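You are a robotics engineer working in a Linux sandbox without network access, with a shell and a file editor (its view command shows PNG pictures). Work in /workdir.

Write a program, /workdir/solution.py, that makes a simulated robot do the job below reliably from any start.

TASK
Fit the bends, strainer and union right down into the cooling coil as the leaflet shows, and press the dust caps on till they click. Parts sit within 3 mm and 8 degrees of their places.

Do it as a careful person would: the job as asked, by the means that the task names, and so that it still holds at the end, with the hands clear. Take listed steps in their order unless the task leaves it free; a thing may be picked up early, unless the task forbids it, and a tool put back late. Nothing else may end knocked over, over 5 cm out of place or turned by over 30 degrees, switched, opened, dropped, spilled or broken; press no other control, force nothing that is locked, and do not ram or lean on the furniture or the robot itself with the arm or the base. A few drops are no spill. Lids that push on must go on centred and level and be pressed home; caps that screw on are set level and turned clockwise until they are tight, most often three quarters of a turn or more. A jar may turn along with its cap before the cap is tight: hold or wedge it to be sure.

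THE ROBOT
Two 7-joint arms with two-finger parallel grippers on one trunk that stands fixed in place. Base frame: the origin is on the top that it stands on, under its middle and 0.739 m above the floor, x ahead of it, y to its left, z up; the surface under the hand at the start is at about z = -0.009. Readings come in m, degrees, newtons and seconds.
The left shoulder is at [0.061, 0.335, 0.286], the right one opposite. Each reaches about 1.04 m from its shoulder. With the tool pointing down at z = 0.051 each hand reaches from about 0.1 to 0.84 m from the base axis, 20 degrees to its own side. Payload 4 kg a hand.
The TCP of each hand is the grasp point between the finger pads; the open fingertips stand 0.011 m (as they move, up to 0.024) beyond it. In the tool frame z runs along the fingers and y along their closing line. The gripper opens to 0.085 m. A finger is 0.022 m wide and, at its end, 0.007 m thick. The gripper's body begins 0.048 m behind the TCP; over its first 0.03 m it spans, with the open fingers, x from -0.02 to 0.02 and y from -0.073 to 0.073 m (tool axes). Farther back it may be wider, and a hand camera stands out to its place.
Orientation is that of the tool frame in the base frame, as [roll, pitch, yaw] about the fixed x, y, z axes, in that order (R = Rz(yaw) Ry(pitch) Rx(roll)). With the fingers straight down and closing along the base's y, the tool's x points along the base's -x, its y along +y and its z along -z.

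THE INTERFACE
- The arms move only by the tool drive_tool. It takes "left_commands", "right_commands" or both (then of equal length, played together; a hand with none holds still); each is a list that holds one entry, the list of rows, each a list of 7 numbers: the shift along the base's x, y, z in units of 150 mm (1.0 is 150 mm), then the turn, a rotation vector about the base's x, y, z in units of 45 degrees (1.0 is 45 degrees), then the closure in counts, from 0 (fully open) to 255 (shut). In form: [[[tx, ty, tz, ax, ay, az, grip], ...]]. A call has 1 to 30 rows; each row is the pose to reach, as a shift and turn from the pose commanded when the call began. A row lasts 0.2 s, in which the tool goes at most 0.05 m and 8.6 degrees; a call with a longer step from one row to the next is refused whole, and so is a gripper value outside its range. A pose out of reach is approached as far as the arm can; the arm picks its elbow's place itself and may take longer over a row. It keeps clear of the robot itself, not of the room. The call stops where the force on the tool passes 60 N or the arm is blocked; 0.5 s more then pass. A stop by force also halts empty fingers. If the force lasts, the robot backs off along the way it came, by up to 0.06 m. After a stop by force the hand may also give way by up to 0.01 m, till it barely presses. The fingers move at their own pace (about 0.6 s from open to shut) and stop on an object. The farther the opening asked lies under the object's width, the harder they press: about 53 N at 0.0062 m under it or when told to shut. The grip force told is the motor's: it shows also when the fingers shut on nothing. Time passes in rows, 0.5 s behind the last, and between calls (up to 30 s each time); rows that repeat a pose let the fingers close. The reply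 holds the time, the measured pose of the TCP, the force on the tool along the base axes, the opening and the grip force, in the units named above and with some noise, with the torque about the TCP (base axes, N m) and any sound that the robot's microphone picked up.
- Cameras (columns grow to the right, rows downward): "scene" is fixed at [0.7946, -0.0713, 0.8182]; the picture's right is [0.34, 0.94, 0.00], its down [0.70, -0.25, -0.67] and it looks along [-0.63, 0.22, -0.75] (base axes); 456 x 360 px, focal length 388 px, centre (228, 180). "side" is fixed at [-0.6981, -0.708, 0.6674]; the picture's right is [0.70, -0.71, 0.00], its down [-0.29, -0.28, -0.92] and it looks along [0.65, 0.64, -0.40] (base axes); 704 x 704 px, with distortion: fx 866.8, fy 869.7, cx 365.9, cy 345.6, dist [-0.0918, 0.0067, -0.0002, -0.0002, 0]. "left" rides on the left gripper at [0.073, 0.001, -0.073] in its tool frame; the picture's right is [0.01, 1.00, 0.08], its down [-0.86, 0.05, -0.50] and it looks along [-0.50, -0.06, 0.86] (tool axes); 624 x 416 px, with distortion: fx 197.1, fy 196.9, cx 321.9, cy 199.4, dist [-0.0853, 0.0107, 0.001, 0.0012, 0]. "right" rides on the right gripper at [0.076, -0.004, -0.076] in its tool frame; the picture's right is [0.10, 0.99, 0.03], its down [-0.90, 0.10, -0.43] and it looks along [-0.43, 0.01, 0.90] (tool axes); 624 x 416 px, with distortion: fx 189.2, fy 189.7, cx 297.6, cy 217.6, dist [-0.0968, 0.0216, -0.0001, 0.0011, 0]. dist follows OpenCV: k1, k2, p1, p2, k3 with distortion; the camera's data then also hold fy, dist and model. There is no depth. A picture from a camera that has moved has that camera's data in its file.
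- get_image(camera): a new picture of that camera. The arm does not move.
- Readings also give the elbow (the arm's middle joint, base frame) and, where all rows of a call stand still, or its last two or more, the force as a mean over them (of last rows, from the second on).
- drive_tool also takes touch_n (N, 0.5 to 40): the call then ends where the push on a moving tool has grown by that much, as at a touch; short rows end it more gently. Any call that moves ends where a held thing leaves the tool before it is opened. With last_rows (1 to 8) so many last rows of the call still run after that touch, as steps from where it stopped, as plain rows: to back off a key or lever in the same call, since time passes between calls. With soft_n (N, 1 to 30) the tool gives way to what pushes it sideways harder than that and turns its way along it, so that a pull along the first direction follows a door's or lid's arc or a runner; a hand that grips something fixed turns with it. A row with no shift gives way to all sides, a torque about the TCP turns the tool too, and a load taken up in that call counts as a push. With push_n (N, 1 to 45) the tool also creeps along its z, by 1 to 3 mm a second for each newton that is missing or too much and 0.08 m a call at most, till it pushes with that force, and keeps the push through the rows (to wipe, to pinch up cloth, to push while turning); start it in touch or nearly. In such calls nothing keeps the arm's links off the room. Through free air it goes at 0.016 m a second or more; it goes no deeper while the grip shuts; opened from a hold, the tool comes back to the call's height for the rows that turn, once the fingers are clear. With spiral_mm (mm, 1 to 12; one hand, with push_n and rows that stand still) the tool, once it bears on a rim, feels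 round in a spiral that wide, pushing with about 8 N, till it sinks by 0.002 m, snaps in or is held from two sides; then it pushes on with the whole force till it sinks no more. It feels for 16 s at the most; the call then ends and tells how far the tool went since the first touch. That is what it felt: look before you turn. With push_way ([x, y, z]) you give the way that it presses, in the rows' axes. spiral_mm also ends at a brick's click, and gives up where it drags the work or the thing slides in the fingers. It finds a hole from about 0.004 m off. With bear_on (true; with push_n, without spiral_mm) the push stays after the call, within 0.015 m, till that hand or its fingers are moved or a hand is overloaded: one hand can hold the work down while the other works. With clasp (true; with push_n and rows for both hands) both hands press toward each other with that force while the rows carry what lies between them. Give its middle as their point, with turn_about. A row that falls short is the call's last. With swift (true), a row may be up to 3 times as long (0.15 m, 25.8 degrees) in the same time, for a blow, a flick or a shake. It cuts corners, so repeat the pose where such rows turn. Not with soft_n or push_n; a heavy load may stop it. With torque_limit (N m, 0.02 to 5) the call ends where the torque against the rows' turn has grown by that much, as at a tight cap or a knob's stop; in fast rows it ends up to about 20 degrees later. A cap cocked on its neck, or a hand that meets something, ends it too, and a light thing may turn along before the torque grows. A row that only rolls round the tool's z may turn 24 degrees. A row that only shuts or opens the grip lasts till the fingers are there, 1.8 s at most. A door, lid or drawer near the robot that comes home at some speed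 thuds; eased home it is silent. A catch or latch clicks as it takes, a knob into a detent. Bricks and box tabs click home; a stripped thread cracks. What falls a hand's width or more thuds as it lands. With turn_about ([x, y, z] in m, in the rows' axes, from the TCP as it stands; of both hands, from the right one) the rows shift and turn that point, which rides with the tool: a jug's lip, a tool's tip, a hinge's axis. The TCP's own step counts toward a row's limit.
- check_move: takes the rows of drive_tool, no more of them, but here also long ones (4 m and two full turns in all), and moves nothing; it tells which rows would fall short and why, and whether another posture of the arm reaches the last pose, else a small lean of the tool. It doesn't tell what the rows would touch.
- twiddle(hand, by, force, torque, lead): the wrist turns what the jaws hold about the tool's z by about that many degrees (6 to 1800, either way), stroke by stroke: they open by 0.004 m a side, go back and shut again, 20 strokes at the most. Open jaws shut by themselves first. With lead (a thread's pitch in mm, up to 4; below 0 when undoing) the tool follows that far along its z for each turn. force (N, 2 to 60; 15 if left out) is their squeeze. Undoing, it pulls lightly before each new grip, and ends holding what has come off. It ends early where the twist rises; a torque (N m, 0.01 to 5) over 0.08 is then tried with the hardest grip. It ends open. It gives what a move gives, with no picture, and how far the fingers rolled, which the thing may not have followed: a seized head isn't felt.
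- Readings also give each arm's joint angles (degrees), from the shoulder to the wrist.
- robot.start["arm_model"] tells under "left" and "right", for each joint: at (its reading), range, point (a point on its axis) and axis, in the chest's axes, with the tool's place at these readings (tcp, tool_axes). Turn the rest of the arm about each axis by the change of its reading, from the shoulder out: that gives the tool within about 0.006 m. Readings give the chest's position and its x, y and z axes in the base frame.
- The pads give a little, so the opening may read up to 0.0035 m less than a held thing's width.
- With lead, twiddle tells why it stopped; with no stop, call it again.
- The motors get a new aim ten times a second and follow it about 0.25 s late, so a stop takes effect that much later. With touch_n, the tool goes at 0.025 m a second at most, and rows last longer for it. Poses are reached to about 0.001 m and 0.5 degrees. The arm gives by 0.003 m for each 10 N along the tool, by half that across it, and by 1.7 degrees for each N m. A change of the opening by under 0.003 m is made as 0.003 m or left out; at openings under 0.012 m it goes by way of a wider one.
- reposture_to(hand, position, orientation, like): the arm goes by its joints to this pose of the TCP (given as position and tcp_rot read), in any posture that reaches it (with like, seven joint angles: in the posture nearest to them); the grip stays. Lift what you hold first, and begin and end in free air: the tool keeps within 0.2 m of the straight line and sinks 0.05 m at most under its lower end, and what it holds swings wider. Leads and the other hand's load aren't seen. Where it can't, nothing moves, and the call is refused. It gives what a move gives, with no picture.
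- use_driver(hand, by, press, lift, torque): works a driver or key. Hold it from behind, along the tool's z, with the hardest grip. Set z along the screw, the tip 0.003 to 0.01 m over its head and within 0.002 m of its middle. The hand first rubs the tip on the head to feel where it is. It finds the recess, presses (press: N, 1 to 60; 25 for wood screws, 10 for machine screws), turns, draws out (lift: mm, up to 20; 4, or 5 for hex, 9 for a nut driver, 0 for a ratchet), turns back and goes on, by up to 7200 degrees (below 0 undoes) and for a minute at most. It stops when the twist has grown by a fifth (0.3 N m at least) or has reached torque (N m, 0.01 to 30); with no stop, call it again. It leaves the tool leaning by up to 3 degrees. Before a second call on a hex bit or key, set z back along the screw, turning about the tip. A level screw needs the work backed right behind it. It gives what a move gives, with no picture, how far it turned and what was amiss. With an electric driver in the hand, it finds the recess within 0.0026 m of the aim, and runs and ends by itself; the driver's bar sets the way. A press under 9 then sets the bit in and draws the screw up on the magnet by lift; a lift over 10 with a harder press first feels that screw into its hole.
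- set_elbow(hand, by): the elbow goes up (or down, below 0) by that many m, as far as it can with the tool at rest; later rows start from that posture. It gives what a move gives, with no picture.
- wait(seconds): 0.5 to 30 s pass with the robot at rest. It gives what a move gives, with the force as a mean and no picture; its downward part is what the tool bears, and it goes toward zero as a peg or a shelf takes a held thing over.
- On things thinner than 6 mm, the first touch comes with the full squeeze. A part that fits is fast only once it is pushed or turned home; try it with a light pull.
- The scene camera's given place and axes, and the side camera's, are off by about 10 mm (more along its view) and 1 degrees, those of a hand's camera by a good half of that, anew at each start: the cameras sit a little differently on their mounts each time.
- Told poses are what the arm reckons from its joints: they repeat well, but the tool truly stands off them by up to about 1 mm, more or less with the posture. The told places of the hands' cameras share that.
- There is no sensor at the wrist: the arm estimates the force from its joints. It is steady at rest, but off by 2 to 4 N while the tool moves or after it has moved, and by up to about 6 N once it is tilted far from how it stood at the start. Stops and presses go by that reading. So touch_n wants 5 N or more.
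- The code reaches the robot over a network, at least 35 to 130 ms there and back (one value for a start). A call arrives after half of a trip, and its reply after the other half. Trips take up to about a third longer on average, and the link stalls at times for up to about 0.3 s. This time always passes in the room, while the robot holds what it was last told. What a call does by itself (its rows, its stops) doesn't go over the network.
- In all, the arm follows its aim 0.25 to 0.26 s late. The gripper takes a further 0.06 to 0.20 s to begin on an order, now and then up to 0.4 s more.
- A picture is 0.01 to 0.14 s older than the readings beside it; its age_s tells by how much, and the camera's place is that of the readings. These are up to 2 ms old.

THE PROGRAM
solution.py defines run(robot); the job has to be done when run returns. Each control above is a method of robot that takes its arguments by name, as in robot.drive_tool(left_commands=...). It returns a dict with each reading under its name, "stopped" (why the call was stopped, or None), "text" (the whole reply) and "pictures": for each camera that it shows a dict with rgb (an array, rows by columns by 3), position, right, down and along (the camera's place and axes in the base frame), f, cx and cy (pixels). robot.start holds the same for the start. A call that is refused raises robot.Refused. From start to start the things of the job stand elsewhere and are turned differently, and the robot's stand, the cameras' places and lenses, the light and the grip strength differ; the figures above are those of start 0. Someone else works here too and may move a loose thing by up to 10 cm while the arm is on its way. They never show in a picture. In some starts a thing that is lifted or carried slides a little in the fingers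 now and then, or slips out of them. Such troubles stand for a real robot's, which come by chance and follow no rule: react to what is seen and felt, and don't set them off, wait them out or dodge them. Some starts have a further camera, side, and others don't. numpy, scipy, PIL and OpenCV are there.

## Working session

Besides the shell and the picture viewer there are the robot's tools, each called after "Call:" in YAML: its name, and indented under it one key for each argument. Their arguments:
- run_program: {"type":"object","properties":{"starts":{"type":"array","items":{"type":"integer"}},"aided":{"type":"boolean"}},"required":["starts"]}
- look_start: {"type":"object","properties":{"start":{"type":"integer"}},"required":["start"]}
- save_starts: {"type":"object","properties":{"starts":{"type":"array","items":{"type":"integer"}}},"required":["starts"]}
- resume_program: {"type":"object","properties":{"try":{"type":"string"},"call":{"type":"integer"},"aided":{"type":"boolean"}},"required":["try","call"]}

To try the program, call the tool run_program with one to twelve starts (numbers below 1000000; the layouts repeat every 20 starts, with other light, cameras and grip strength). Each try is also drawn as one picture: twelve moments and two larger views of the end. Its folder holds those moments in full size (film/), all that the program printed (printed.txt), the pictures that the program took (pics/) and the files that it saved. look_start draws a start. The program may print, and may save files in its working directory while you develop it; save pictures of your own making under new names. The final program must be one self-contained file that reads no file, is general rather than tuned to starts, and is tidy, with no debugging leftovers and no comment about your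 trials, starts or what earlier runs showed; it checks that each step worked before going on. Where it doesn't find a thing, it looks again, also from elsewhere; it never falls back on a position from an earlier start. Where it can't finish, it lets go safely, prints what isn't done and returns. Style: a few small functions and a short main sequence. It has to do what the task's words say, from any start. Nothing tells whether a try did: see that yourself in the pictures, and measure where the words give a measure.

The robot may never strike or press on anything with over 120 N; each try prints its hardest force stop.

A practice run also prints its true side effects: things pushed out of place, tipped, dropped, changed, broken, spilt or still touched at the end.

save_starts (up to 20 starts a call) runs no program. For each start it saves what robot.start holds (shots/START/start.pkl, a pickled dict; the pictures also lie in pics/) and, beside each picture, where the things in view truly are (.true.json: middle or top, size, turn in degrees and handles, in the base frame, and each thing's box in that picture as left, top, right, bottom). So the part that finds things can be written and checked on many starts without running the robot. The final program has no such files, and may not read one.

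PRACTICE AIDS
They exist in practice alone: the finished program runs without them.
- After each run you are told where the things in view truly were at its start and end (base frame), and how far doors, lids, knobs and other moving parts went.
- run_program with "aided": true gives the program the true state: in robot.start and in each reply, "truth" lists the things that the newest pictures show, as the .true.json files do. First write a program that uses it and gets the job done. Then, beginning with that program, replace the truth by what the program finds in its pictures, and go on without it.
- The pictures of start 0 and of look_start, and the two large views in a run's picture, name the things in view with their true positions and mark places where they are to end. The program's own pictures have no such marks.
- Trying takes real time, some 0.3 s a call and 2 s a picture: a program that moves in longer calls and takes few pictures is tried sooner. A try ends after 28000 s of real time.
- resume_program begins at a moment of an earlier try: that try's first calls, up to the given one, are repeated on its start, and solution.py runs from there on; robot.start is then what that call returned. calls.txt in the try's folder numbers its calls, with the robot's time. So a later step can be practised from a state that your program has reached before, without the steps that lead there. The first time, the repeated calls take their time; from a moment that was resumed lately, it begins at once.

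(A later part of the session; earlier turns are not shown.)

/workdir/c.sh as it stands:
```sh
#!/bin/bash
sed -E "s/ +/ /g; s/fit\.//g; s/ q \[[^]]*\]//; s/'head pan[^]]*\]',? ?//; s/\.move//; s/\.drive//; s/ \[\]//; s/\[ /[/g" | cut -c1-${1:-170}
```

```bash
cd /workdir && grep -E "^(PLAN|press|examine|FOUND)" runs/016_start14/out.txt | ./c.sh 600; echo; grep -B14 -A2 "SETBACK" runs/016_start11/out.txt | ./c.sh 250;  grep -E "^(examine|FOUND)" runs/016_start11/out.txt | ./c.sh 600
```

```text
FOUND 11 of 11 in 22 union [296 -256 23] t0 0.54; bend [157 205 29] t0 0.69; blue cap [183 -210 17] t0 0.86; red cap [192 -146 17] t0 0.80; bend [346 306 29] t0 0.68; bend [173 344 29] t0 0.53; bend [221 274 29] t0 0.61; bend [220 344 29] t0 0.60; strainer [258 -132 38] t0 0.55; bend [268 274 29] t0 0.60; bend [267 345 29] t0 0.54
examine red cap 3 [0.3 -0.4 -0. ] [(0, 231), (0, 231), (90, 211), (90, 217), (90, 214), (90, 222)] 0.84
examine blue cap 3 [0.4 0.3 0. ] [(0, 379), (0, 380), (90, 383), (90, 347), (90, 373), (90, 373)] 0.83
PLAN back bend 1 right final cost 0.7 lean 0 0 [0.2684 0.2745 0.0286] tilt 0 w 0.012 c 0 0 2.7s
press 0 False -0.4
PLAN back bend 2 right final cost 0.7 lean 0 0 [0.2211 0.2738 0.0286] tilt 0 w 0.012 c 0 0 1.3s
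press 0 False -0.6
PLAN back bend 3 right final cost 1.1 lean 0 0 [0.2672 0.3451 0.0286] tilt 0 w 0.012 c 0 0 1.0s
press 0 False -0.6
PLAN cross bend right final cost 1.8 lean 0 0 [0.3462 0.3063 0.0286] tilt 0 w 0.012 c 0 0 0.8s
press 0 False -0.7
PLAN front bend 1 right final cost 1.9 lean 0 0 [0.2199 0.3445 0.0286] tilt 0 w 0.012 c 0 0 0.6s
press 0 False -0.0
PLAN front bend 2 right final cost 5.1 lean 30 30 [0.157 0.2046 0.0286] tilt 0 w 0.012 c 0 0 1.5s
press 0 False 8.5
press 1.7 False -0.6
PLAN front bend 3 right final cost 12.2 lean 30 30 [0.1729 0.3435 0.0286] tilt 0 w 0.012 c 3 0 0.8s
press 0 False -0.4
PLAN union left final cost 2.1 lean 0 0 [0.2956 -0.2565 0.0226] tilt 0 w 0.0194 c 0 0 1.2s
press 0 False 8.7
press 1.7 False 8.5
press -1.7 False -0.8
PLAN strainer left final cost 1.5 lean 0 0 [0.2581 -0.1322 0.0382] tilt 0 w 0.018 c 0 0 1.3s
press 0 False 8.4
press 1.7 False 8.5
press -1.7 False 8.4
press 3.4 False 8.7
press -3.4 False 8.7
press 0 False -0.7
PLAN red cap left final cost 4.7 lean 0 0 [0.192 -0.1459 0.0174] tilt 0 w 0.0154 c 0 0 1.8s
examine red cap 4 [1.3 0.2 0. ] [(0, 243), (0, 244), (90, 213), (90, 214), (90, 210), (90, 217)] 0.89
PLAN red cap left final cost 4.7 lean 0 0 [0.1934 -0.1457 0.0174] tilt 0 w 0.0154 c 0 0 1.7s
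press 0 False 0.2
press top True -1.8
PLAN blue cap left final cost 5.2 lean 0 0 [0.1831 -0.2097 0.0174] tilt 0 w 0.0216 c 0 0 1.7s
examine blue cap 3 [1.6 -0.3 0. ] [(0, 426), (0, 426), (90, 291), (90, 263), (90, 280), (90, 265)] 0.92
PLAN blue cap left final cost 5.3 lean 0 0 [0.1847 -0.2099 0.0174] tilt 0 w 0.0216 c 0 0 4.3s
press 0 False 0.4
press top True -1.4

 #362 887.3 r pipe_up.bring.examine.view_closely.look_round.look_at.travel.swing.command [161.3 -212.9 209.8] f [2.4 -1. 0.5] w 0.0853 
 #363 picture 89 pipe_up.bring.examine.view_closely.look_round.look_at
examine blue cap 6 [-0.3 -0.6 -0. ] [(0, 386), (0, 394), (90, 360), (90, 319), (90, 335), (90, 341)] 0.78
ends 1.0 [0.04 -0. 0.02 0.01 0.03 0. ] [0.026 0.02 0.037 0.024 0.02 0.02 ]
PLAN blue cap left final cost 5.9 lean 0 0 [0.2222 -0.3446 0.0198] tilt 0 w 0.0225 c 0 0 2.7s
 #364 892.9 l pipe_up.bring.pick.set_fingers.command [359.8 499.8 449.9] f [1.6 -1.1 1.4] w 0.0365 ["left joints allow a turn about the tool's z of: [260.0, -80.0]"]
 #365 893.9 r pipe_up.bring.pick.travel.park.command [160.9 -212.9 269.9] f [0.6 -1.3 -0.3] w 0.0853 ["right joints allow a turn about the tool's z of: [290.0, -160.0]"]
 #366 902.5 r pipe_up.bring.pick.travel.park.swing.command [360. -499.9 450.1] f [0.2 0.3 -0.2] w 0.0853 
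 #367 907.9 l pipe_up.bring.pick.travel.swing.command [221.7 -345.2 100.7] f [0.4 -0.5 0.4] w 0.0365 
 #368 908.9 l pipe_up.bring.pick.travel.command [222.2 -344. 89.4] f [0.2 -1.4 0.6] w 0.0365 ["left joints allow a turn about the tool's z of: [230.0, -140.0]"]
 #369 picture 90 pipe_up.bring.pick
absent? blue cap 0.99 497
 #370 911.9 l pipe_up.bring.pick.feel.command [221.9 -344.7 39.3] f [1. -1.4 2.6] w 0.0365 ["left joints allow a turn about the tool's z of: [230.0, -150.0]"]
 #371 913.7 l pipe_up.bring.pick.set_fingers.command [221.9 -344.7 39.2] f [0.9 -1.3 2.6] w 0.0 ["left joints allow a turn about the tool's z of: [230.0, -150.0]"]
SETBACK the fingers missed the blue cap pipe_up.bring.pick
 #372 915.3 l pipe_up.bring.back_out.let_go.set_fingers.command [221.9 -344.7 39.2] f [1. -1.4 2.6] w 0.008 ["left joints allow a turn about the tool's z of: [230.0, -150.0]"]
 #373 916.6 l pipe_up.bring.back_out.let_go.command [221.6 -344.7 89.4] f [1.1 -1.6 1.4] w 0.008 ["left joints allow a turn about the tool's z of: [230.0, -140.0]"]
FOUND 11 of 11 in 22 bend [285 271 31] t0 0.37; red cap [190 -288 20] t0 0.84; blue cap [222 -346 20] t0 0.88; union [277 -383 37] t0 0.54; strainer [365 -234 42] t0 0.62; bend [488 241 32] t0 0.44; bend [257 152 32] t0 0.54; bend [263 226 32] t0 0.46; bend [305 148 32] t0 0.56; bend [355 143 32] t0 0.59; bend [361 217 32] t0 0.54
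examine red cap 3 [-0.2 0.3 -0. ] [(0, 236), (0, 235), (90, 192), (90, 229), (90, 228), (90, 227)] 0.79
examine blue cap 4 [0.2 2. 0. ] [(0, 362), (0, 362), (90, 321), (90, 287), (90, 323), (90, 343)] 0.71
examine red cap 5 [0.1 -0.5 0. ] [(0, 247), (0, 247), (90, 239), (90, 241), (90, 241), (90, 236)] 0.83
examine blue cap 6 [-0.3 -0.6 -0. ] [(0, 386), (0, 394), (90, 360), (90, 319), (90, 335), (90, 341)] 0.78
FOUND 1 of 1 in 18 blue cap [246 -283 20] t0 0.88
examine blue cap 3 [-0.6 0.8 0. ] [(0, 416), (0, 423), (90, 342), (61, 298), (90, 393), (90, 396)] 0.84
examine blue cap 4 [0.9 0.2 0. ] [(0, 425), (0, 423), (90, 317), (90, 264), (90, 311), (90, 317)] 0.85
```

```bash
cd /workdir && awk '/^PLAN union/,/^PLAN red/' runs/016_start14/out.txt | grep -vE "park|swing|picture|look_at" | sed -E 's/pipe_up.bring.//; s/.command//; s/\["[a-z]* joints allow.*//; s/, "[a-z]* joints allow.*//' | ./c.sh 200 | head -90; grep -E "^(coil|fit|offset|mount)" runs/016_start14/out.txt | ./c.sh 200 | head -30
```

```text
PLAN union left final cost 2.1 lean 0 0 [0.2956 -0.2565 0.0226] tilt 0 w 0.0194 c 0 0 1.2s
 #251 621.0 l pick.set_fingers [359.9 499.8 450.3] f [-0.2 -0.7 -1.4] w 0.0336 
 #255 634.3 l pick.travel [295.5 -256.3 97.9] f [0. -0.2 -1.5] w 0.0336 
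absent? union 0.53 550
 #257 637.4 l pick.feel [295.6 -256.6 47.4] f [-0.6 1.3 -0.8] w 0.0336 
 #258 639.1 l pick.set_fingers [295.5 -256.6 47.3] f [-0.6 1.4 -0.5] w 0.0205 
 #259 640.9 l pick.feel [295.5 -256.5 72.5] f [0.3 0.6 -2.2] w 0.0205 
 #260 645.8 l insert.travel [247.1 169.7 168. ] f [-0.4 0.3 -0.3] w 0.0205 
 #261 646.8 l insert [247.4 169.5 168.1] f [-0.5 0.3 -0.2] w 0.0205 
 #262 650.0 l insert.press.feel [248. 168.7 153.2] f [0.1 1.8 0.3] w 0.0205 
 #263 651.2 l insert.press.feel [248.1 168.7 153.2] f [0.4 1.5 0.7] w 0.0205 
 #264 652.1 l insert.press [248.3 168.9 153.2] f [-0.8 0.4 5.6] w 0.0205 
 #265 653.1 l insert.press [248.2 168.6 153.1] f [-0.2 3.3 13.6] w 0.0205 
 #266 653.9 l insert.press [247.1 169.8 152.8] f [0.8 1. -0.5] w 0.0205 
press 0 False 8.7
 #267 655.1 l insert [247.7 169.1 167.7] f [0.8 0.7 -0.8] w 0.0205 
 #268 656.1 l insert [248.4 170.4 167.3] f [0.2 0.1 -0.4] w 0.0205 
 #269 659.2 l insert.press.feel [248.7 170.2 152.9] f [-0.5 0.1 1.1] w 0.0205 
 #270 660.4 l insert.press.feel [248.9 170.4 152.9] f [-0.6 0.2 0.6] w 0.0205 
 #271 661.4 l insert.press [249. 170.3 152.9] f [-1.1 0.6 6.2] w 0.0205 
 #272 662.4 l insert.press [248.9 170.3 152.9] f [-1.4 0.4 13.8] w 0.0205 
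 #273 663.1 l insert.press [248.9 170.3 152.9] f [-0.5 0.2 0.8] w 0.0205 
press 1.7 False 8.5
 #274 664.3 l insert [248.8 170.6 168.5] f [0.7 -0.1 -2.4] w 0.0205 
 #275 665.3 l insert [246.7 167.7 168.4] f [0.9 0.5 -1.6] w 0.0205 
 #276 668.9 l insert.press.feel [245.9 168.1 149.7] f [-1.9 0.3 -0.5] w 0.0205 
 #277 670.5 l insert.press.feel [245.7 168. 144.7] f [-2.5 -0.2 1.2] w 0.0205 
 #278 671.4 l insert.press [245.6 167.9 143.6] f [-3.9 -0.1 5.1] w 0.0205 
 #279 672.4 l insert.press [245.6 167.8 143.6] f [-5.2 1.2 12.7] w 0.0205 
 #280 673.2 l insert.press [245.7 167.9 143.6] f [-3.2 -0.3 1.8] w 0.0205 
press -1.7 False -0.8
 #281 674.8 l insert.let_go.set_fingers [246.6 168. 143.6] f [-0.8 0.6 0.4] w 0.0276 
 #282 676.2 l insert.let_go [246.7 167.9 193.6] f [0. -0.4 -1.9] w 0.0276 
 #283 678.4 l confirm.view_closely.look_round.set_fingers [246.7 167.9 193.4] f [-0.1 -0.4 -1.8] w 0.0851 
absent? union 0.67 1195
PLAN strainer left final cost 1.5 lean 0 0 [0.2581 -0.1322 0.0382] tilt 0 w 0.018 c 0 0 1.3s
 #290 696.7 l pick.set_fingers [225.7 206.7 190. ] f [0.8 0.2 -1. ] w 0.0324 
 #292 708.6 l pick.travel [257.8 -131.9 111.5] f [0.5 1.7 0.5] w 0.0324 
absent? strainer 0.71 480
 #294 711.9 l pick.feel [257.9 -131.7 61.8] f [0.3 0. 0.9] w 0.0324 
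 #295 713.7 l pick.set_fingers [257.9 -131.7 61.8] f [0.4 0. 1. ] w 0.0184 
 #296 715.6 l pick.feel [258. -132.5 86.7] f [0.2 0.3 -1.8] w 0.0184 
 #297 719.5 l insert.travel [220.8 184.9 171.5] f [0.9 1.6 -0.7] w 0.0179 
 #298 720.4 l insert [221.1 184.6 171. ] f [0.9 0.9 -1.1] w 0.0179 
 #299 723.6 l insert.press.feel [221.1 184.6 155.8] f [0.2 1.5 1.3] w 0.0179 
 #300 724.8 l insert.press.feel [221.2 184.5 155.8] f [0.2 1.1 1.1] w 0.0179 
 #301 725.8 l insert.press [221.3 184.4 155.8] f [-0.5 1.5 6.8] w 0.0179 
 #302 726.7 l insert.press [221.4 184.2 155.8] f [-2. 2.5 15.8] w 0.0179 
 #303 727.5 l insert.press [221.4 184.3 155.8] f [0.2 1. 0.9] w 0.0179 
press 0 False 8.4
 #304 728.7 l insert [221.3 184.4 171. ] f [-0.4 0.8 -1.8] w 0.0179 
 #305 729.7 l insert [220.1 185.3 170.9] f [-0.9 0.7 -1.6] w 0.0179 
 #306 732.8 l insert.press.feel [220.3 185.9 156. ] f [0.3 1. 1. ] w 0.0179 
 #307 734.0 l insert.press.feel [220.4 185.8 156. ] f [0.3 0.8 0.6] w 0.0179 
 #308 735.0 l insert.press [220.5 185.7 156. ] f [-0.2 1.2 6.6] w 0.0179 
 #309 735.9 l insert.press [220.7 185.5 155.9] f [-1.4 2. 15.3] w 0.0179 
 #310 736.7 l insert.press [219.5 185.3 156.1] f [0.8 1. 0. ] w 0.0179 
press 1.7 False 8.5
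 #311 737.9 l insert [220.1 186. 170.9] f [0. 0.2 -2.5] w 0.0179 
 #312 738.9 l insert [222.2 183.2 170.3] f [0.2 0.2 -0.7] w 0.0179 
 #313 742.1 l insert.press.feel [222.5 183.6 155.9] f [0.5 1.2 -0.6] w 0.0179 
 #314 743.2 l insert.press.feel [222.9 182.8 155.9] f [0.4 1. -0.6] w 0.0179 
 #315 744.2 l insert.press [223. 182.7 155.9] f [-0.5 1.7 5.1] w 0.0179 
 #316 745.2 l insert.press [222.9 182.7 155.8] f [-0.9 1.5 13.8] w 0.0179 
 #317 746.0 l insert.press [222.9 182.8 155.9] f [0.2 1.6 -0.1] w 0.0179 
press -1.7 False 8.4
 #318 747.2 l insert [222.6 183.1 171.2] f [0.8 0.2 -1.5] w 0.0179 
 #319 748.2 l insert [219.2 186.7 170.8] f [1.3 -0.3 -1. ] w 0.0179 
 #320 751.2 l insert.press.feel [218.8 186.7 156.1] f [-0.1 0.4 1.5] w 0.0179 
 #321 752.4 l insert.press.feel [218.9 186.5 156.1] f [-0.3 0.5 1.9] w 0.0179 
 #322 753.4 l insert.press [219. 186.5 156.1] f [-0.8 1.1 7.4] w 0.0179 
 #323 754.3 l insert.press [219. 186.3 156.1] f [-0.3 3. 16.1] w 0.0179 
 #324 755.1 l insert.press [219. 186.3 156.1] f [-0.2 0.5 2. ] w 0.0179 
press 3.4 False 8.7
 #325 756.3 l insert [218.8 186.6 171.2] f [0.7 0.8 -2.5] w 0.0179 
 #326 757.3 l insert [223.2 181.9 170.7] f [-0.9 1.4 -0.3] w 0.0179 
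 #327 760.5 l insert.press.feel [223.7 181.8 156.1] f [0.1 1.3 -0.1] w 0.0179 
 #328 761.7 l insert.press.feel [223.8 181.8 156.1] f [0.1 1.6 -0.3] w 0.0179 
 #329 762.7 l insert.press [223.9 181.7 156.1] f [-0.7 2. 5.5] w 0.0179 
 #330 763.6 l insert.press [224. 181.6 156.1] f [-1.9 3.1 14.1] w 0.0179 
 #331 764.4 l insert.press [224.1 181.6 156.1] f [0.1 1.2 -0.7] w 0.0179 
press -3.4 False 8.7
 #332 765.6 l insert [223.9 182. 171.1] f [0.2 -0.4 -1.6] w 0.0179 
 #333 766.6 l insert [221.7 184.6 170.6] f [0.3 -0.1 -0.7] w 0.0179 
 #334 770.2 l insert.press.feel [221.1 183.3 153.5] f [-0.6 -1.3 -0.5] w 0.0179 
 #335 772.2 l insert.press.feel [221.1 182.7 147.9] f [1.3 0.1 -0.5] w 0.0179 
 #336 773.2 l insert.press [221.1 182.8 146.8] f [0.2 0.3 2.5] w 0.0179 
 #337 774.2 l insert.press [221.2 182.7 146.7] f [-0.3 1.1 9.1] w 0.0179 
 #338 775.0 l insert.press [221.1 182.7 146.8] f [0.8 0.2 0.4] w 0.0179 
press 0 False -0.7
fitting [-1.6 0.8 0. ] (np.float64(171.93787687635455), np.float64(0.4826461052864335))
fitting [0.1 -1.7 0. ] (np.float64(104.14780392489577), np.float64(0.3720515319149514))
```

```bash
cd /workdir && cat src/c_vision.py
```

```text
# ---------------------------------------------------------------- pictures

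def sample(image, pixels, outside=np.nan):
    return ndimage.map_coordinates(image, [pixels[..., 1], pixels[..., 0]], np.float32, 1, cval=outside)


class View:
    """A picture of a hand's camera. The mount is that camera's true offset (mm and degrees)."""

    def __init__(self, picture, offset, mount, robot_balls):
        self.picture, self.mount, self.robot_balls = picture, mount, robot_balls
        self.size = picture["rgb"].shape[:2]
        axes = np.column_stack([picture[key] for key in ("right", "down", "along")])
        self.told = pose(picture["position"] + offset, turned(turn_of(axes)))

    @property
    def rgb(self):
        return cv2.GaussianBlur(self.picture["rgb"].astype(np.float32), (0, 0), 0.6)

    def frame(self, mount=None):
        mount = self.mount if mount is None else mount
        return self.told @ pose(mount[:3] * MM, turned(mount[3:]))

    def distance(self, points):
        return length(points - self.frame()[:3, 3])

    def lens(self):
        p = self.picture
        return np.array([[p["f"], 0, p["cx"] - 0.5], [0, p.get("fy", p["f"]), p["cy"] - 0.5],
                         [0, 0, 1]]), np.array(p.get("dist", [0] * 5), float)

    def pixels(self, points, mount=None):
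        matrix, (k1, k2, p1, p2, k3) = self.lens()
        local = carry(inverse(self.frame(mount)), points)
        x, y = (local[..., k] / np.maximum(local[..., 2], MM) for k in (0, 1))
        r = np.minimum(x * x + y * y, 6)
        gain = 1 + r * (k1 + r * (k2 + r * k3))
        bent = np.stack([x * gain + 2 * p1 * x * y + p2 * (r + 2 * x * x),
                         y * gain + 2 * p2 * x * y + p1 * (r + 2 * y * y)], -1)
        return bent * matrix.diagonal()[:2] + matrix[:2, 2]

    def pixel_size(self, point):
        local = carry(inverse(self.frame()), point)
        return np.sqrt(abs(local[2]) ** 3 / length(local)) / self.picture["f"]

    def shows(self, point):
        pixel, local = self.pixels(point), carry(inverse(self.frame()), point)
        return (length(local) < SIGHT and angle(local, Z) < 55
                and (0 < pixel).all() and (pixel < self.size[::-1]).all())

    def behind(self, points, balls):
        """Which of these points the balls hide."""
        eye = self.frame()[:3, 3]
        centres = balls[:, :3] - eye
        grazing = np.sqrt(np.maximum(length(centres) ** 2 - (balls[:, 3] + 1.5 * MM) ** 2, 0))
        return (unit(points - eye) @ centres.T > grazing).any(-1)

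    def cast(self, points, blocks):
        """How far off the block is that is seen toward each point, and which one it is."""
        eye, hits = self.frame()[:3, 3], []
        rays = unit(points - eye).astype(np.float32)
        for _, frame, corners in blocks:
            ways = np.moveaxis(rays @ frame[:3, :3].astype(np.float32), -1, 0) + 1e-9
            walls = (corners - carry(inverse(frame), eye)).T.tolist()
            crossings = np.array([(low / way, high / way) for (low, high), way in zip(walls, ways)])
            enter, leave = crossings.min(1).max(0), crossings.max(1).min(0)
            hits.append(np.where((0 < enter) & (enter < leave), enter, np.inf))
        return np.min(hits, 0), np.argmin(hits, 0)

    def sight_points(self):
        """For each pixel a point on its ray."""
        pixels = grid(*(np.arange(n, dtype=float) for n in self.size))[..., ::-1]
        flat = cv2.undistortPointsIter(pixels.reshape(-1, 1, 2), *self.lens(), None, None,
                                       (cv2.TERM_CRITERIA_COUNT, 15, 0)).reshape(pixels.shape)
        return carry(self.frame(), np.dstack([flat, np.ones(flat.shape[:2])]))


# ---------------------------------------------------------------- finding the coil

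def spot_coil(view):
    """A first estimate of the bench, from the pattern of the coil's sixteen sockets."""
    cell = 2 * MM
    plane = grid(np.arange(0.08, 0.52, cell), np.arange(-0.4, 0.44, cell), [RIM])[:, :, 0]
    image = np.log(sample(view.rgb[..., 2], view.pixels(plane), 128) + 20)
    image -= cv2.GaussianBlur(image, (0, 0), 6)
    window = grid(np.arange(-40, 41), np.arange(-72, 73)) * cell
    best, bench = 0.45, None
    for turn, scale in product(range(-20, 21, 2), np.arange(0.84, 1.15, 0.02)):
        pattern = cKDTree((SOCKETS * scale @ rot("z", turn).T)[:, :2])
        gap = pattern.query(window, distance_upper_bound=0.016)[0]
        template = ((gap < 0.016) - 3.2 * (gap < 0.009)).astype(np.float32)
        _, score, _, (j, i) = cv2.minMaxLoc(cv2.matchTemplate(image, template, cv2.TM_CCOEFF_NORMED))
        if score > best:
            best = score
            bench = Bench(pose(plane[i + 40, j + 72] - Z * RIM * scale, rot("z", turn)), scale)
    return bench


def socket_outline(view, bench, socket):
    """Points round an empty socket as the view should show it: in space, as pixels, normals."""
    skin = bench.point(socket + lathed((0, 16), (-11, 13)).reshape(-1, 3))
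    pixels = view.pixels(skin)
    hull = cv2.convexHull(pixels.astype(np.float32), returnPoints=False)[:, 0]
    ring = pixels[hull]
    along = unit(np.roll(ring, -1, 0) - ring) + unit(ring - np.roll(ring, 1, 0))
    return skin[hull], ring, unit(along[:, ::-1] * (1, -1))


def edge_shift(image, ring, normals, shift):
    """The shift that lays an outline on the edge of a dark thing; nan where there is none."""
    for reach in (4, 2):
        steps = np.arange(-reach, reach + 0.1, 0.25)
        inner, outer = (sample(image, (ring + shift)[:, None] + normals[:, None] * (steps + s)[:, None])
                        for s in (-0.75, 0.75))
        rise = np.nan_to_num(outer - inner)
        offsets, clear = steps[rise.argmax(1)], rise.max(1) > 0.12
        if clear.mean() < 0.7 or np.isnan(outer).any():
            return np.full(2, np.nan)
        terms, weights = np.c_[normals, np.ones(len(ring))], clear * 1.0
        for _ in range(4):
            fit = np.linalg.lstsq(terms * weights[:, None], offsets * weights, rcond=None)[0]
            weights = clear / np.hypot(1, (terms @ fit - offsets) / 0.4)
        shift = shift + fit[:2]
    return shift


def find_sockets(view, bench, search, covers):
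    """The pixels of the empty sockets' mouths; nan for those that are covered or not seen."""
    image = np.log(view.rgb[..., 2] + 60)
    outlines = {k: socket_outline(view, bench, socket) for k, socket in enumerate(SOCKETS)}
    outlines = {k: outline for k, (skin, *outline) in outlines.items()
                if view.behind(skin, np.vstack([view.robot_balls, *covers])).mean() < 0.15}
    found = np.full((len(SOCKETS), 2), np.nan)
    if outlines:
        ring, normals = (np.vstack(column)[::3] for column in zip(*outlines.values()))
        shifts = grid(*[np.arange(-search, search + 1, 2.0)] * 2).reshape(-1, 1, 2)
        rise = sample(image, ring + shifts + 2.5 * normals) - sample(image, ring + shifts - 2.5 * normals)
        shift = shifts[np.nansum(np.clip(rise, -0.5, 0.5), 1).argmax(), 0]
        for k, outline in outlines.items():
            found[k] = view.pixels(bench.point(SOCKETS[k])) + edge_shift(image, *outline, shift)
    return found


def fit_coil(views, bench, slack, searches, covers=()):
    """Fit the coil's place and the camera's mount to the sockets seen; tells whether they agree.

    The slack is how far each may be off: the rims' x, y, z (mm), turn, scale (%) and the mount.
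    """
    mount, slack = views[0].mount, np.array(slack, float)
    start = np.r_[bench.point(Z * RIM) / MM, turn_of(bench.frame)[2], bench.scale * 100, mount]

    def adopt(change):
        values = start + change * slack
        bench.scale, mount[:] = values[4] / 100, values[5:]
        bench.frame = pose(values[:3] * MM - Z * RIM * bench.scale, rot("z", values[3]))

    def errors(change):
        adopt(change)
        misses = np.array([view.pixels(bench.point(SOCKETS)) for view in views]) - found
        return np.r_[change / 2, misses[~np.isnan(misses)]]

    change = np.zeros(len(slack))
    for search in searches:
        found = np.array([find_sockets(view, bench, search, covers) for view in views])
        change = least_squares(errors, change, loss="soft_l1", f_scale=0.5).x
        misses = errors(change)[len(slack):]
    agreed = len(misses) >= 2 * len(views) and np.median(abs(misses)) < 1
    adopt(change * agreed)
    return agreed



# ---------------------------------------------------------------- finding what stands around

def brightest_edge(views, inner, outer):
    """Of several outlines, the one whose inner points outshine its outer ones most."""
    total = 0
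    for view in views:
        image = np.log(view.rgb.mean(-1) + 8)
        rise = sample(image, view.pixels(inner)) - sample(image, view.pixels(outer))
        total += np.nansum(np.clip(rise, -0.3, 0.3), -1)
    return np.argmax(total)


def find_neighbours(views, bench):
    """Measure the basket's near rim and the leaflet's side edges."""
    rims = grid(np.arange(0.33, 0.41, 1.5 * MM), np.arange(0.07, 0.09, 2 * MM), np.linspace(-0.06, 0.14, 15))
    rims = rims.reshape(-1, 15, 3)[..., [2, 0, 1]]
    best = brightest_edge(views, carry(bench.frame, rims + Y * MM), carry(bench.frame, rims - Y * 3 * MM))
    bench.basket = tuple(rims[best, 0, 1:])
    places = list(product(np.arange(0.16, 0.23, 3 * MM), np.arange(-0.13, 0.13, 3 * MM), range(-6, 7)))
    sheets = [bench.sheet(*place) for place in places]
    sides = (grid([0], (-y, y), np.linspace(0.02, 0.16, 6)).reshape(-1, 3) for y in (0.207, 0.213))
    bench.leaflet = places[brightest_edge(views, *([carry(sheet, side) for sheet in sheets] for side in sides))]
```

```bash
cd /workdir && cat t_plan.py t_lib.py exp_self.py; cat tools.py | head -60
```

```text
from t_lib import *
class R: pass
def world(s):
    T=truth(s); r=R(); r.start=start(s); g=lambda n:[t for t in T if n in t['name']]
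    if glob.glob(f'v/bench{s}.pkl'): b=bench_of(pickle.load(open(f'v/bench{s}.pkl','rb')))
    else:
        c=g('small cool')[0]; k=g('job board')[0]['size'][0]/.68
        b=bench_of(dict(bench=dict(frame=pose([*c['centre'][:2],c['foot_top_z'][0]],rot('z',c['yaw']+90)),scale=k,basket=0,leaflet=0,loose=[],done=[])),T)
        for n,kind in KIND.items():
            for t in g(n):
                A=rot('z',t['yaw']+90)@rot('y',90 if t['tilt']>60 else 0)
                b.loose.append(grounded(Part(kind,pose(np.array(t['centre'])-A[:,2]*kind.height*k/2,A),k),b))
    for p in b.loose:
        if p.kind.tint and (s not in (6,10) or p.kind is BLUE_CAP): p.frame=grounded(p.moved(0,p.frame[:3,:3].T),b).frame
    arms=Arm(r,'right'),Arm(r,'left'); arms[0].other,arms[1].other=arms[::-1]
    for a in arms: a.tool=a.rest; a.joints=posture(a.side,a.tool); a.parked=True
    return arms,b
def do(arms,b,step):
    out=[]
    for _ in range(4):
        try: p=plan_step(arms,b,step)
        except Setback as e: return out+['FAIL%s'%[((q.middle()*1e3).round().tolist(),round(angle(q.frame[:3,2],Z))) for q in b.loose if q.kind is step.kind]]
        out.append('%s%s%.0f/%.0f,%.0f'%(p.arm.name[0],'' if p.seats else '*',p.cost,lean(p.hold.take(p.part)),lean(p.goal@p.hold.tool))+('' if p.cost<8 else ' w%.0f g%.1f'%(p.hold.width*1e3,1e3*Room(p.arm,b,p.part).arm_gaps(p.hold.take(p.part),p.opening).min())))
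        p.arm.parked=False; p.arm.other.parked=True; b.loose.remove(p.part)
        if p.seats: b.placed.append(step); return out
        b.loose.append(p.part.at(p.goal))
    return out+['FAILLOOP']
def why(arms,b,part):
    from collections import Counter
    names=[s for s,_,_ in b.blocks()]; names[-6:]='label','plate','plate','basket','shirt','leaflet'; names+=['STAND','other','cups']+['part']*20
    for a in arms:
        room=Room(a,b,part); best=[]
        for h in holds(part,b):
            t=h.take(part); c,w=h.cost,h.width
            if lean(t)>66: continue
            G=[room.arm_gaps(x,ww) for x,ww in ((t,w),(t,w+.006),(hover(t),w+.006))]
            if min(map(len,G))>1: g=np.min(G,0); best.append((round(float(g.min())*1e3,1),names[g.argmin()],round(lean(t)),round(w*1e3),c))
        print('  ',a.name,sorted(best)[::-1][:5])
if __name__=='__main__':
  for s in map(int,sys.argv[1:]) if sys.argv[1:] else range(20):
    arms,b=world(s); out=[]; t0=time.time()
    for step in STEPS:
        o=do(arms,b,step); out+=[x for x in o if 'FAIL' in x or '*' in x or not x.endswith('/0,0')]
        if 'FAIL' in o[-1]: why(arms,b,[q for q in b.loose if q.kind is step.kind][0])
    print(s,'%.0fs'%(time.time()-t0),' '.join(out),flush=True)
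from tools import *
import tools,prog,time,sys,warnings; warnings.simplefilter("ignore")
from prog import *
KIND={'bend':BEND,'strainer':STRAINER,'union':UNION,'red dust':RED_CAP,'blue dust':BLUE_CAP}
BYNAME={s.kind.name:s.kind for s in STEPS}
def view(v): return View(v['picture'],v.get('offset',np.zeros(3)),v['mount'].copy(),v['balls'])
def bench_of(v,T=None):
    b=v['bench']; B=Bench(b['frame'].copy(),b['scale'],b['basket'],b['leaflet'],[Part(BYNAME[n],f,b['scale']) for n,f in b['loose']],[STEPS[i] for i in b['done']])
    if T:
        g=lambda n:[t for t in T if n in t['name']][0]
        t=g('basket'); l=carry(inverse(B.frame),t['centre']); B.basket=(l[1]-t['size'][1]/2,t['foot_top_z'][1]-B.frame[2,3])
        t=g('leaflet'); l=carry(inverse(B.frame),t['centre']); a=t['yaw']+90-turn_of(B.frame)[2]; l-=rot('z',a)@X*.0965; B.leaflet=(l[0],l[1],a)
    return B
def report(P,T,verbose=False):
    T=[(k,t) for n,k in KIND.items() for t in T if n in t['name']]; E=[]
    for k,t in T:
        q=min([p for p in P if p.kind is k],key=lambda p:length(p.middle()-t['centre']),default=None)
        if q is None or length(q.middle()-t['centre'])>.02: print('   MISSING',k.name,t['centre'],t['tilt'],[(p.kind.name,((p.middle()-t['centre'])/MM).round(),round(angle(p.frame[:3,2],Z)),'%.2f'%p.share,[(float(a),b) for a,b in p.rivals]) for p in P if length(p.middle()-t['centre'])<.03]); continue
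        e=(q.middle()-t['centre'])/MM; tilt=angle(q.frame[:3,2],Z)
        dy=wrap(2*(np.degrees(np.arctan2(q.frame[1,1],q.frame[0,1]))-t['yaw']))/2 if k is BEND else 0
        sc=q.share; riv=getattr(q,'rivals',[])
        E.append([*e,dy,sc])
        if verbose or length(e)>2.5 or abs(dy)>4 or (abs(t['tilt']-tilt)>4 and 'cap' not in k.name) or sc<.35 or (riv and riv[0][0]>.85 and ('cap' not in k.name or riv[0][1]!=k.name)):
            print('  ',k.name,e.round(1),'yaw %.0f tilt %.0f/%d'%(dy,tilt,t['tilt']),'%.2f'%sc,[(float(a),b) for a,b in riv])
    for p in P:
        if min(length(p.middle()-t['centre']) for k,t in T if k is p.kind)>.02: print('   FALSE',p.kind.name,p.middle().round(3),round(angle(p.frame[:3,2],Z)),'%.2f'%p.share,round(p.area),[(float(a),b) for a,b in p.rivals])
    E=np.array(E); print('   n',len(P),'mean',E.mean(0).round(2),'sd',E.std(0).round(2),flush=True)
def _run(robot):
    arms = right, left = Arm(robot, "right"), Arm(robot, "left")
    right.other, left.other = left, right
    left.park()
    col = np.array([0.06, 0.33, 0]); first = True
    for w in (0.02, 0.055):
      right.set_fingers(w)
      for az, ln, yaw in ((-30,0,0),(-30,0,90),(-30,0,-90),(-30,0,170),(-60,15,0),(-60,30,0),(-60,30,90),(-60,45,0),(-60,45,90),(-60,30,170),(-80,45,-90),(-80,60,0)):
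        d = rot('z', az) @ X
        axes = rot('z', az) @ rot('y', ln) @ rot('z', yaw) @ DOWN
        a = pose(col + d * (0.2 if ln < 20 else 0.17) + Z * 0.1, axes); b = pose(col + d * 0.055 + Z * 0.1, axes)
        if posture(-1, a) is None: note('R noposture', az, ln, yaw); continue
        try:
            right.swing(pose((0.3, 0.1, 0.3), axes) if posture(-1, pose((0.3, 0.1, 0.3), axes)) is not None else pose((0.25, 0.1, 0.22), axes)); right.move(shifted(a, Z * .08), a)
            right.drive(line(right.aim, b, 0.006), touch_n=6)
            balls = placed(right.tool, right.hand(right.width)); g = np.hypot(*(balls[:, :2] - col[:2]).T) - balls[:, 3] - .052
            txt = [l for l in right.text.split('\n') if not l.startswith(('time', 'left_', 'right_', 'chest', 'head '))]
            note('R', w, az, ln, yaw, 'dist %.0f gap %.1f' % (1e3 * np.hypot(*(right.tool[:2, 3] - col[:2])), 1e3 * g.min()), (right.hand(right.width)[g.argmin()] * 1e3).round(), 'rot %.0f' % length(turn_of(right.tool @ inverse(a))), txt)
            right.aim = right.tool; right.move(a, shifted(a, Z * .08), pose((0.28, 0.12, 0.22), axes))
        except Exception as e: note('R', az, ln, yaw, repr(e)[:100])
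import json, glob, pickle, numpy as np, cv2
def truth(s):
    out={}
    for f in sorted(glob.glob(f'/workdir/shots/{s}/pics/*.true.json')):
        for t in json.load(open(f))['things']:
            out[(t['name'],tuple(t['centre']))]=t
    return list(out.values())
def start(s): return pickle.load(open(f'/workdir/shots/{s}/start.pkl','rb'))
def sheet(ims, cols, name):
    h=max(i.shape[0] for i in ims); w=max(i.shape[1] for i in ims)
    rows=(len(ims)+cols-1)//cols
    S=np.zeros((rows*h,cols*w,3),np.uint8)
    for k,i in enumerate(ims):
        if i.ndim==2: i=np.dstack([i]*3)
        S[k//cols*h:k//cols*h+i.shape[0],k%cols*w:k%cols*w+i.shape[1]]=i
    cv2.imwrite(name,S[...,::-1])
def project(p,P):
    P=np.asarray(P,float); d=P-np.asarray(p['position'])
    z=d@np.asarray(p['along']); x=d@np.asarray(p['right'])/z; y=d@np.asarray(p['down'])/z
    if 'dist' in p:
        k1,k2,p1,p2,k3=p['dist']; r=x*x+y*y; g=1+r*(k1+r*(k2+r*k3))
        x,y=x*g+2*p1*x*y+p2*(r+2*x*x), y*g+p1*(r+2*y*y)+2*p2*x*y
    return np.stack([p['cx']+p['f']*x,p['cy']+p.get('fy',p['f'])*y],-1)
SETS=[1001,0,3,6,10,5016,12,15]
def data(s): return pickle.load(open(glob.glob(f'/workdir/runs/00[56]_start{s}/log.pkl')[0],'rb'))
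def crop(p,P,k=3,n=300,im=None):
    u=project(p,P); return cv2.warpAffine(p['rgb'] if im is None else im,np.array([[-k,0,n/2+k*u[0]],[0,-k,n/2+k*u[1]]]),(n,n),flags=cv2.INTER_CUBIC)
np.set_printoptions(precision=4,suppress=True,linewidth=200)
def log(run,s):
    f=open(glob.glob(f'/workdir/runs/{run:03d}_*t{s}/log.pkl')[0],'rb'); D=pickle.load(f)
    if 'views' in D: return D
    V=[]
    while 1:
        try: V.append(pickle.load(f))
        except Exception: break
    last={v['hand']:v for v in V}
    for v in V: v['mount']=last[v['hand']]['mount']; v['offset']=last[v['hand']]['offset']
    return dict(views=V,truth=D['start'])
```

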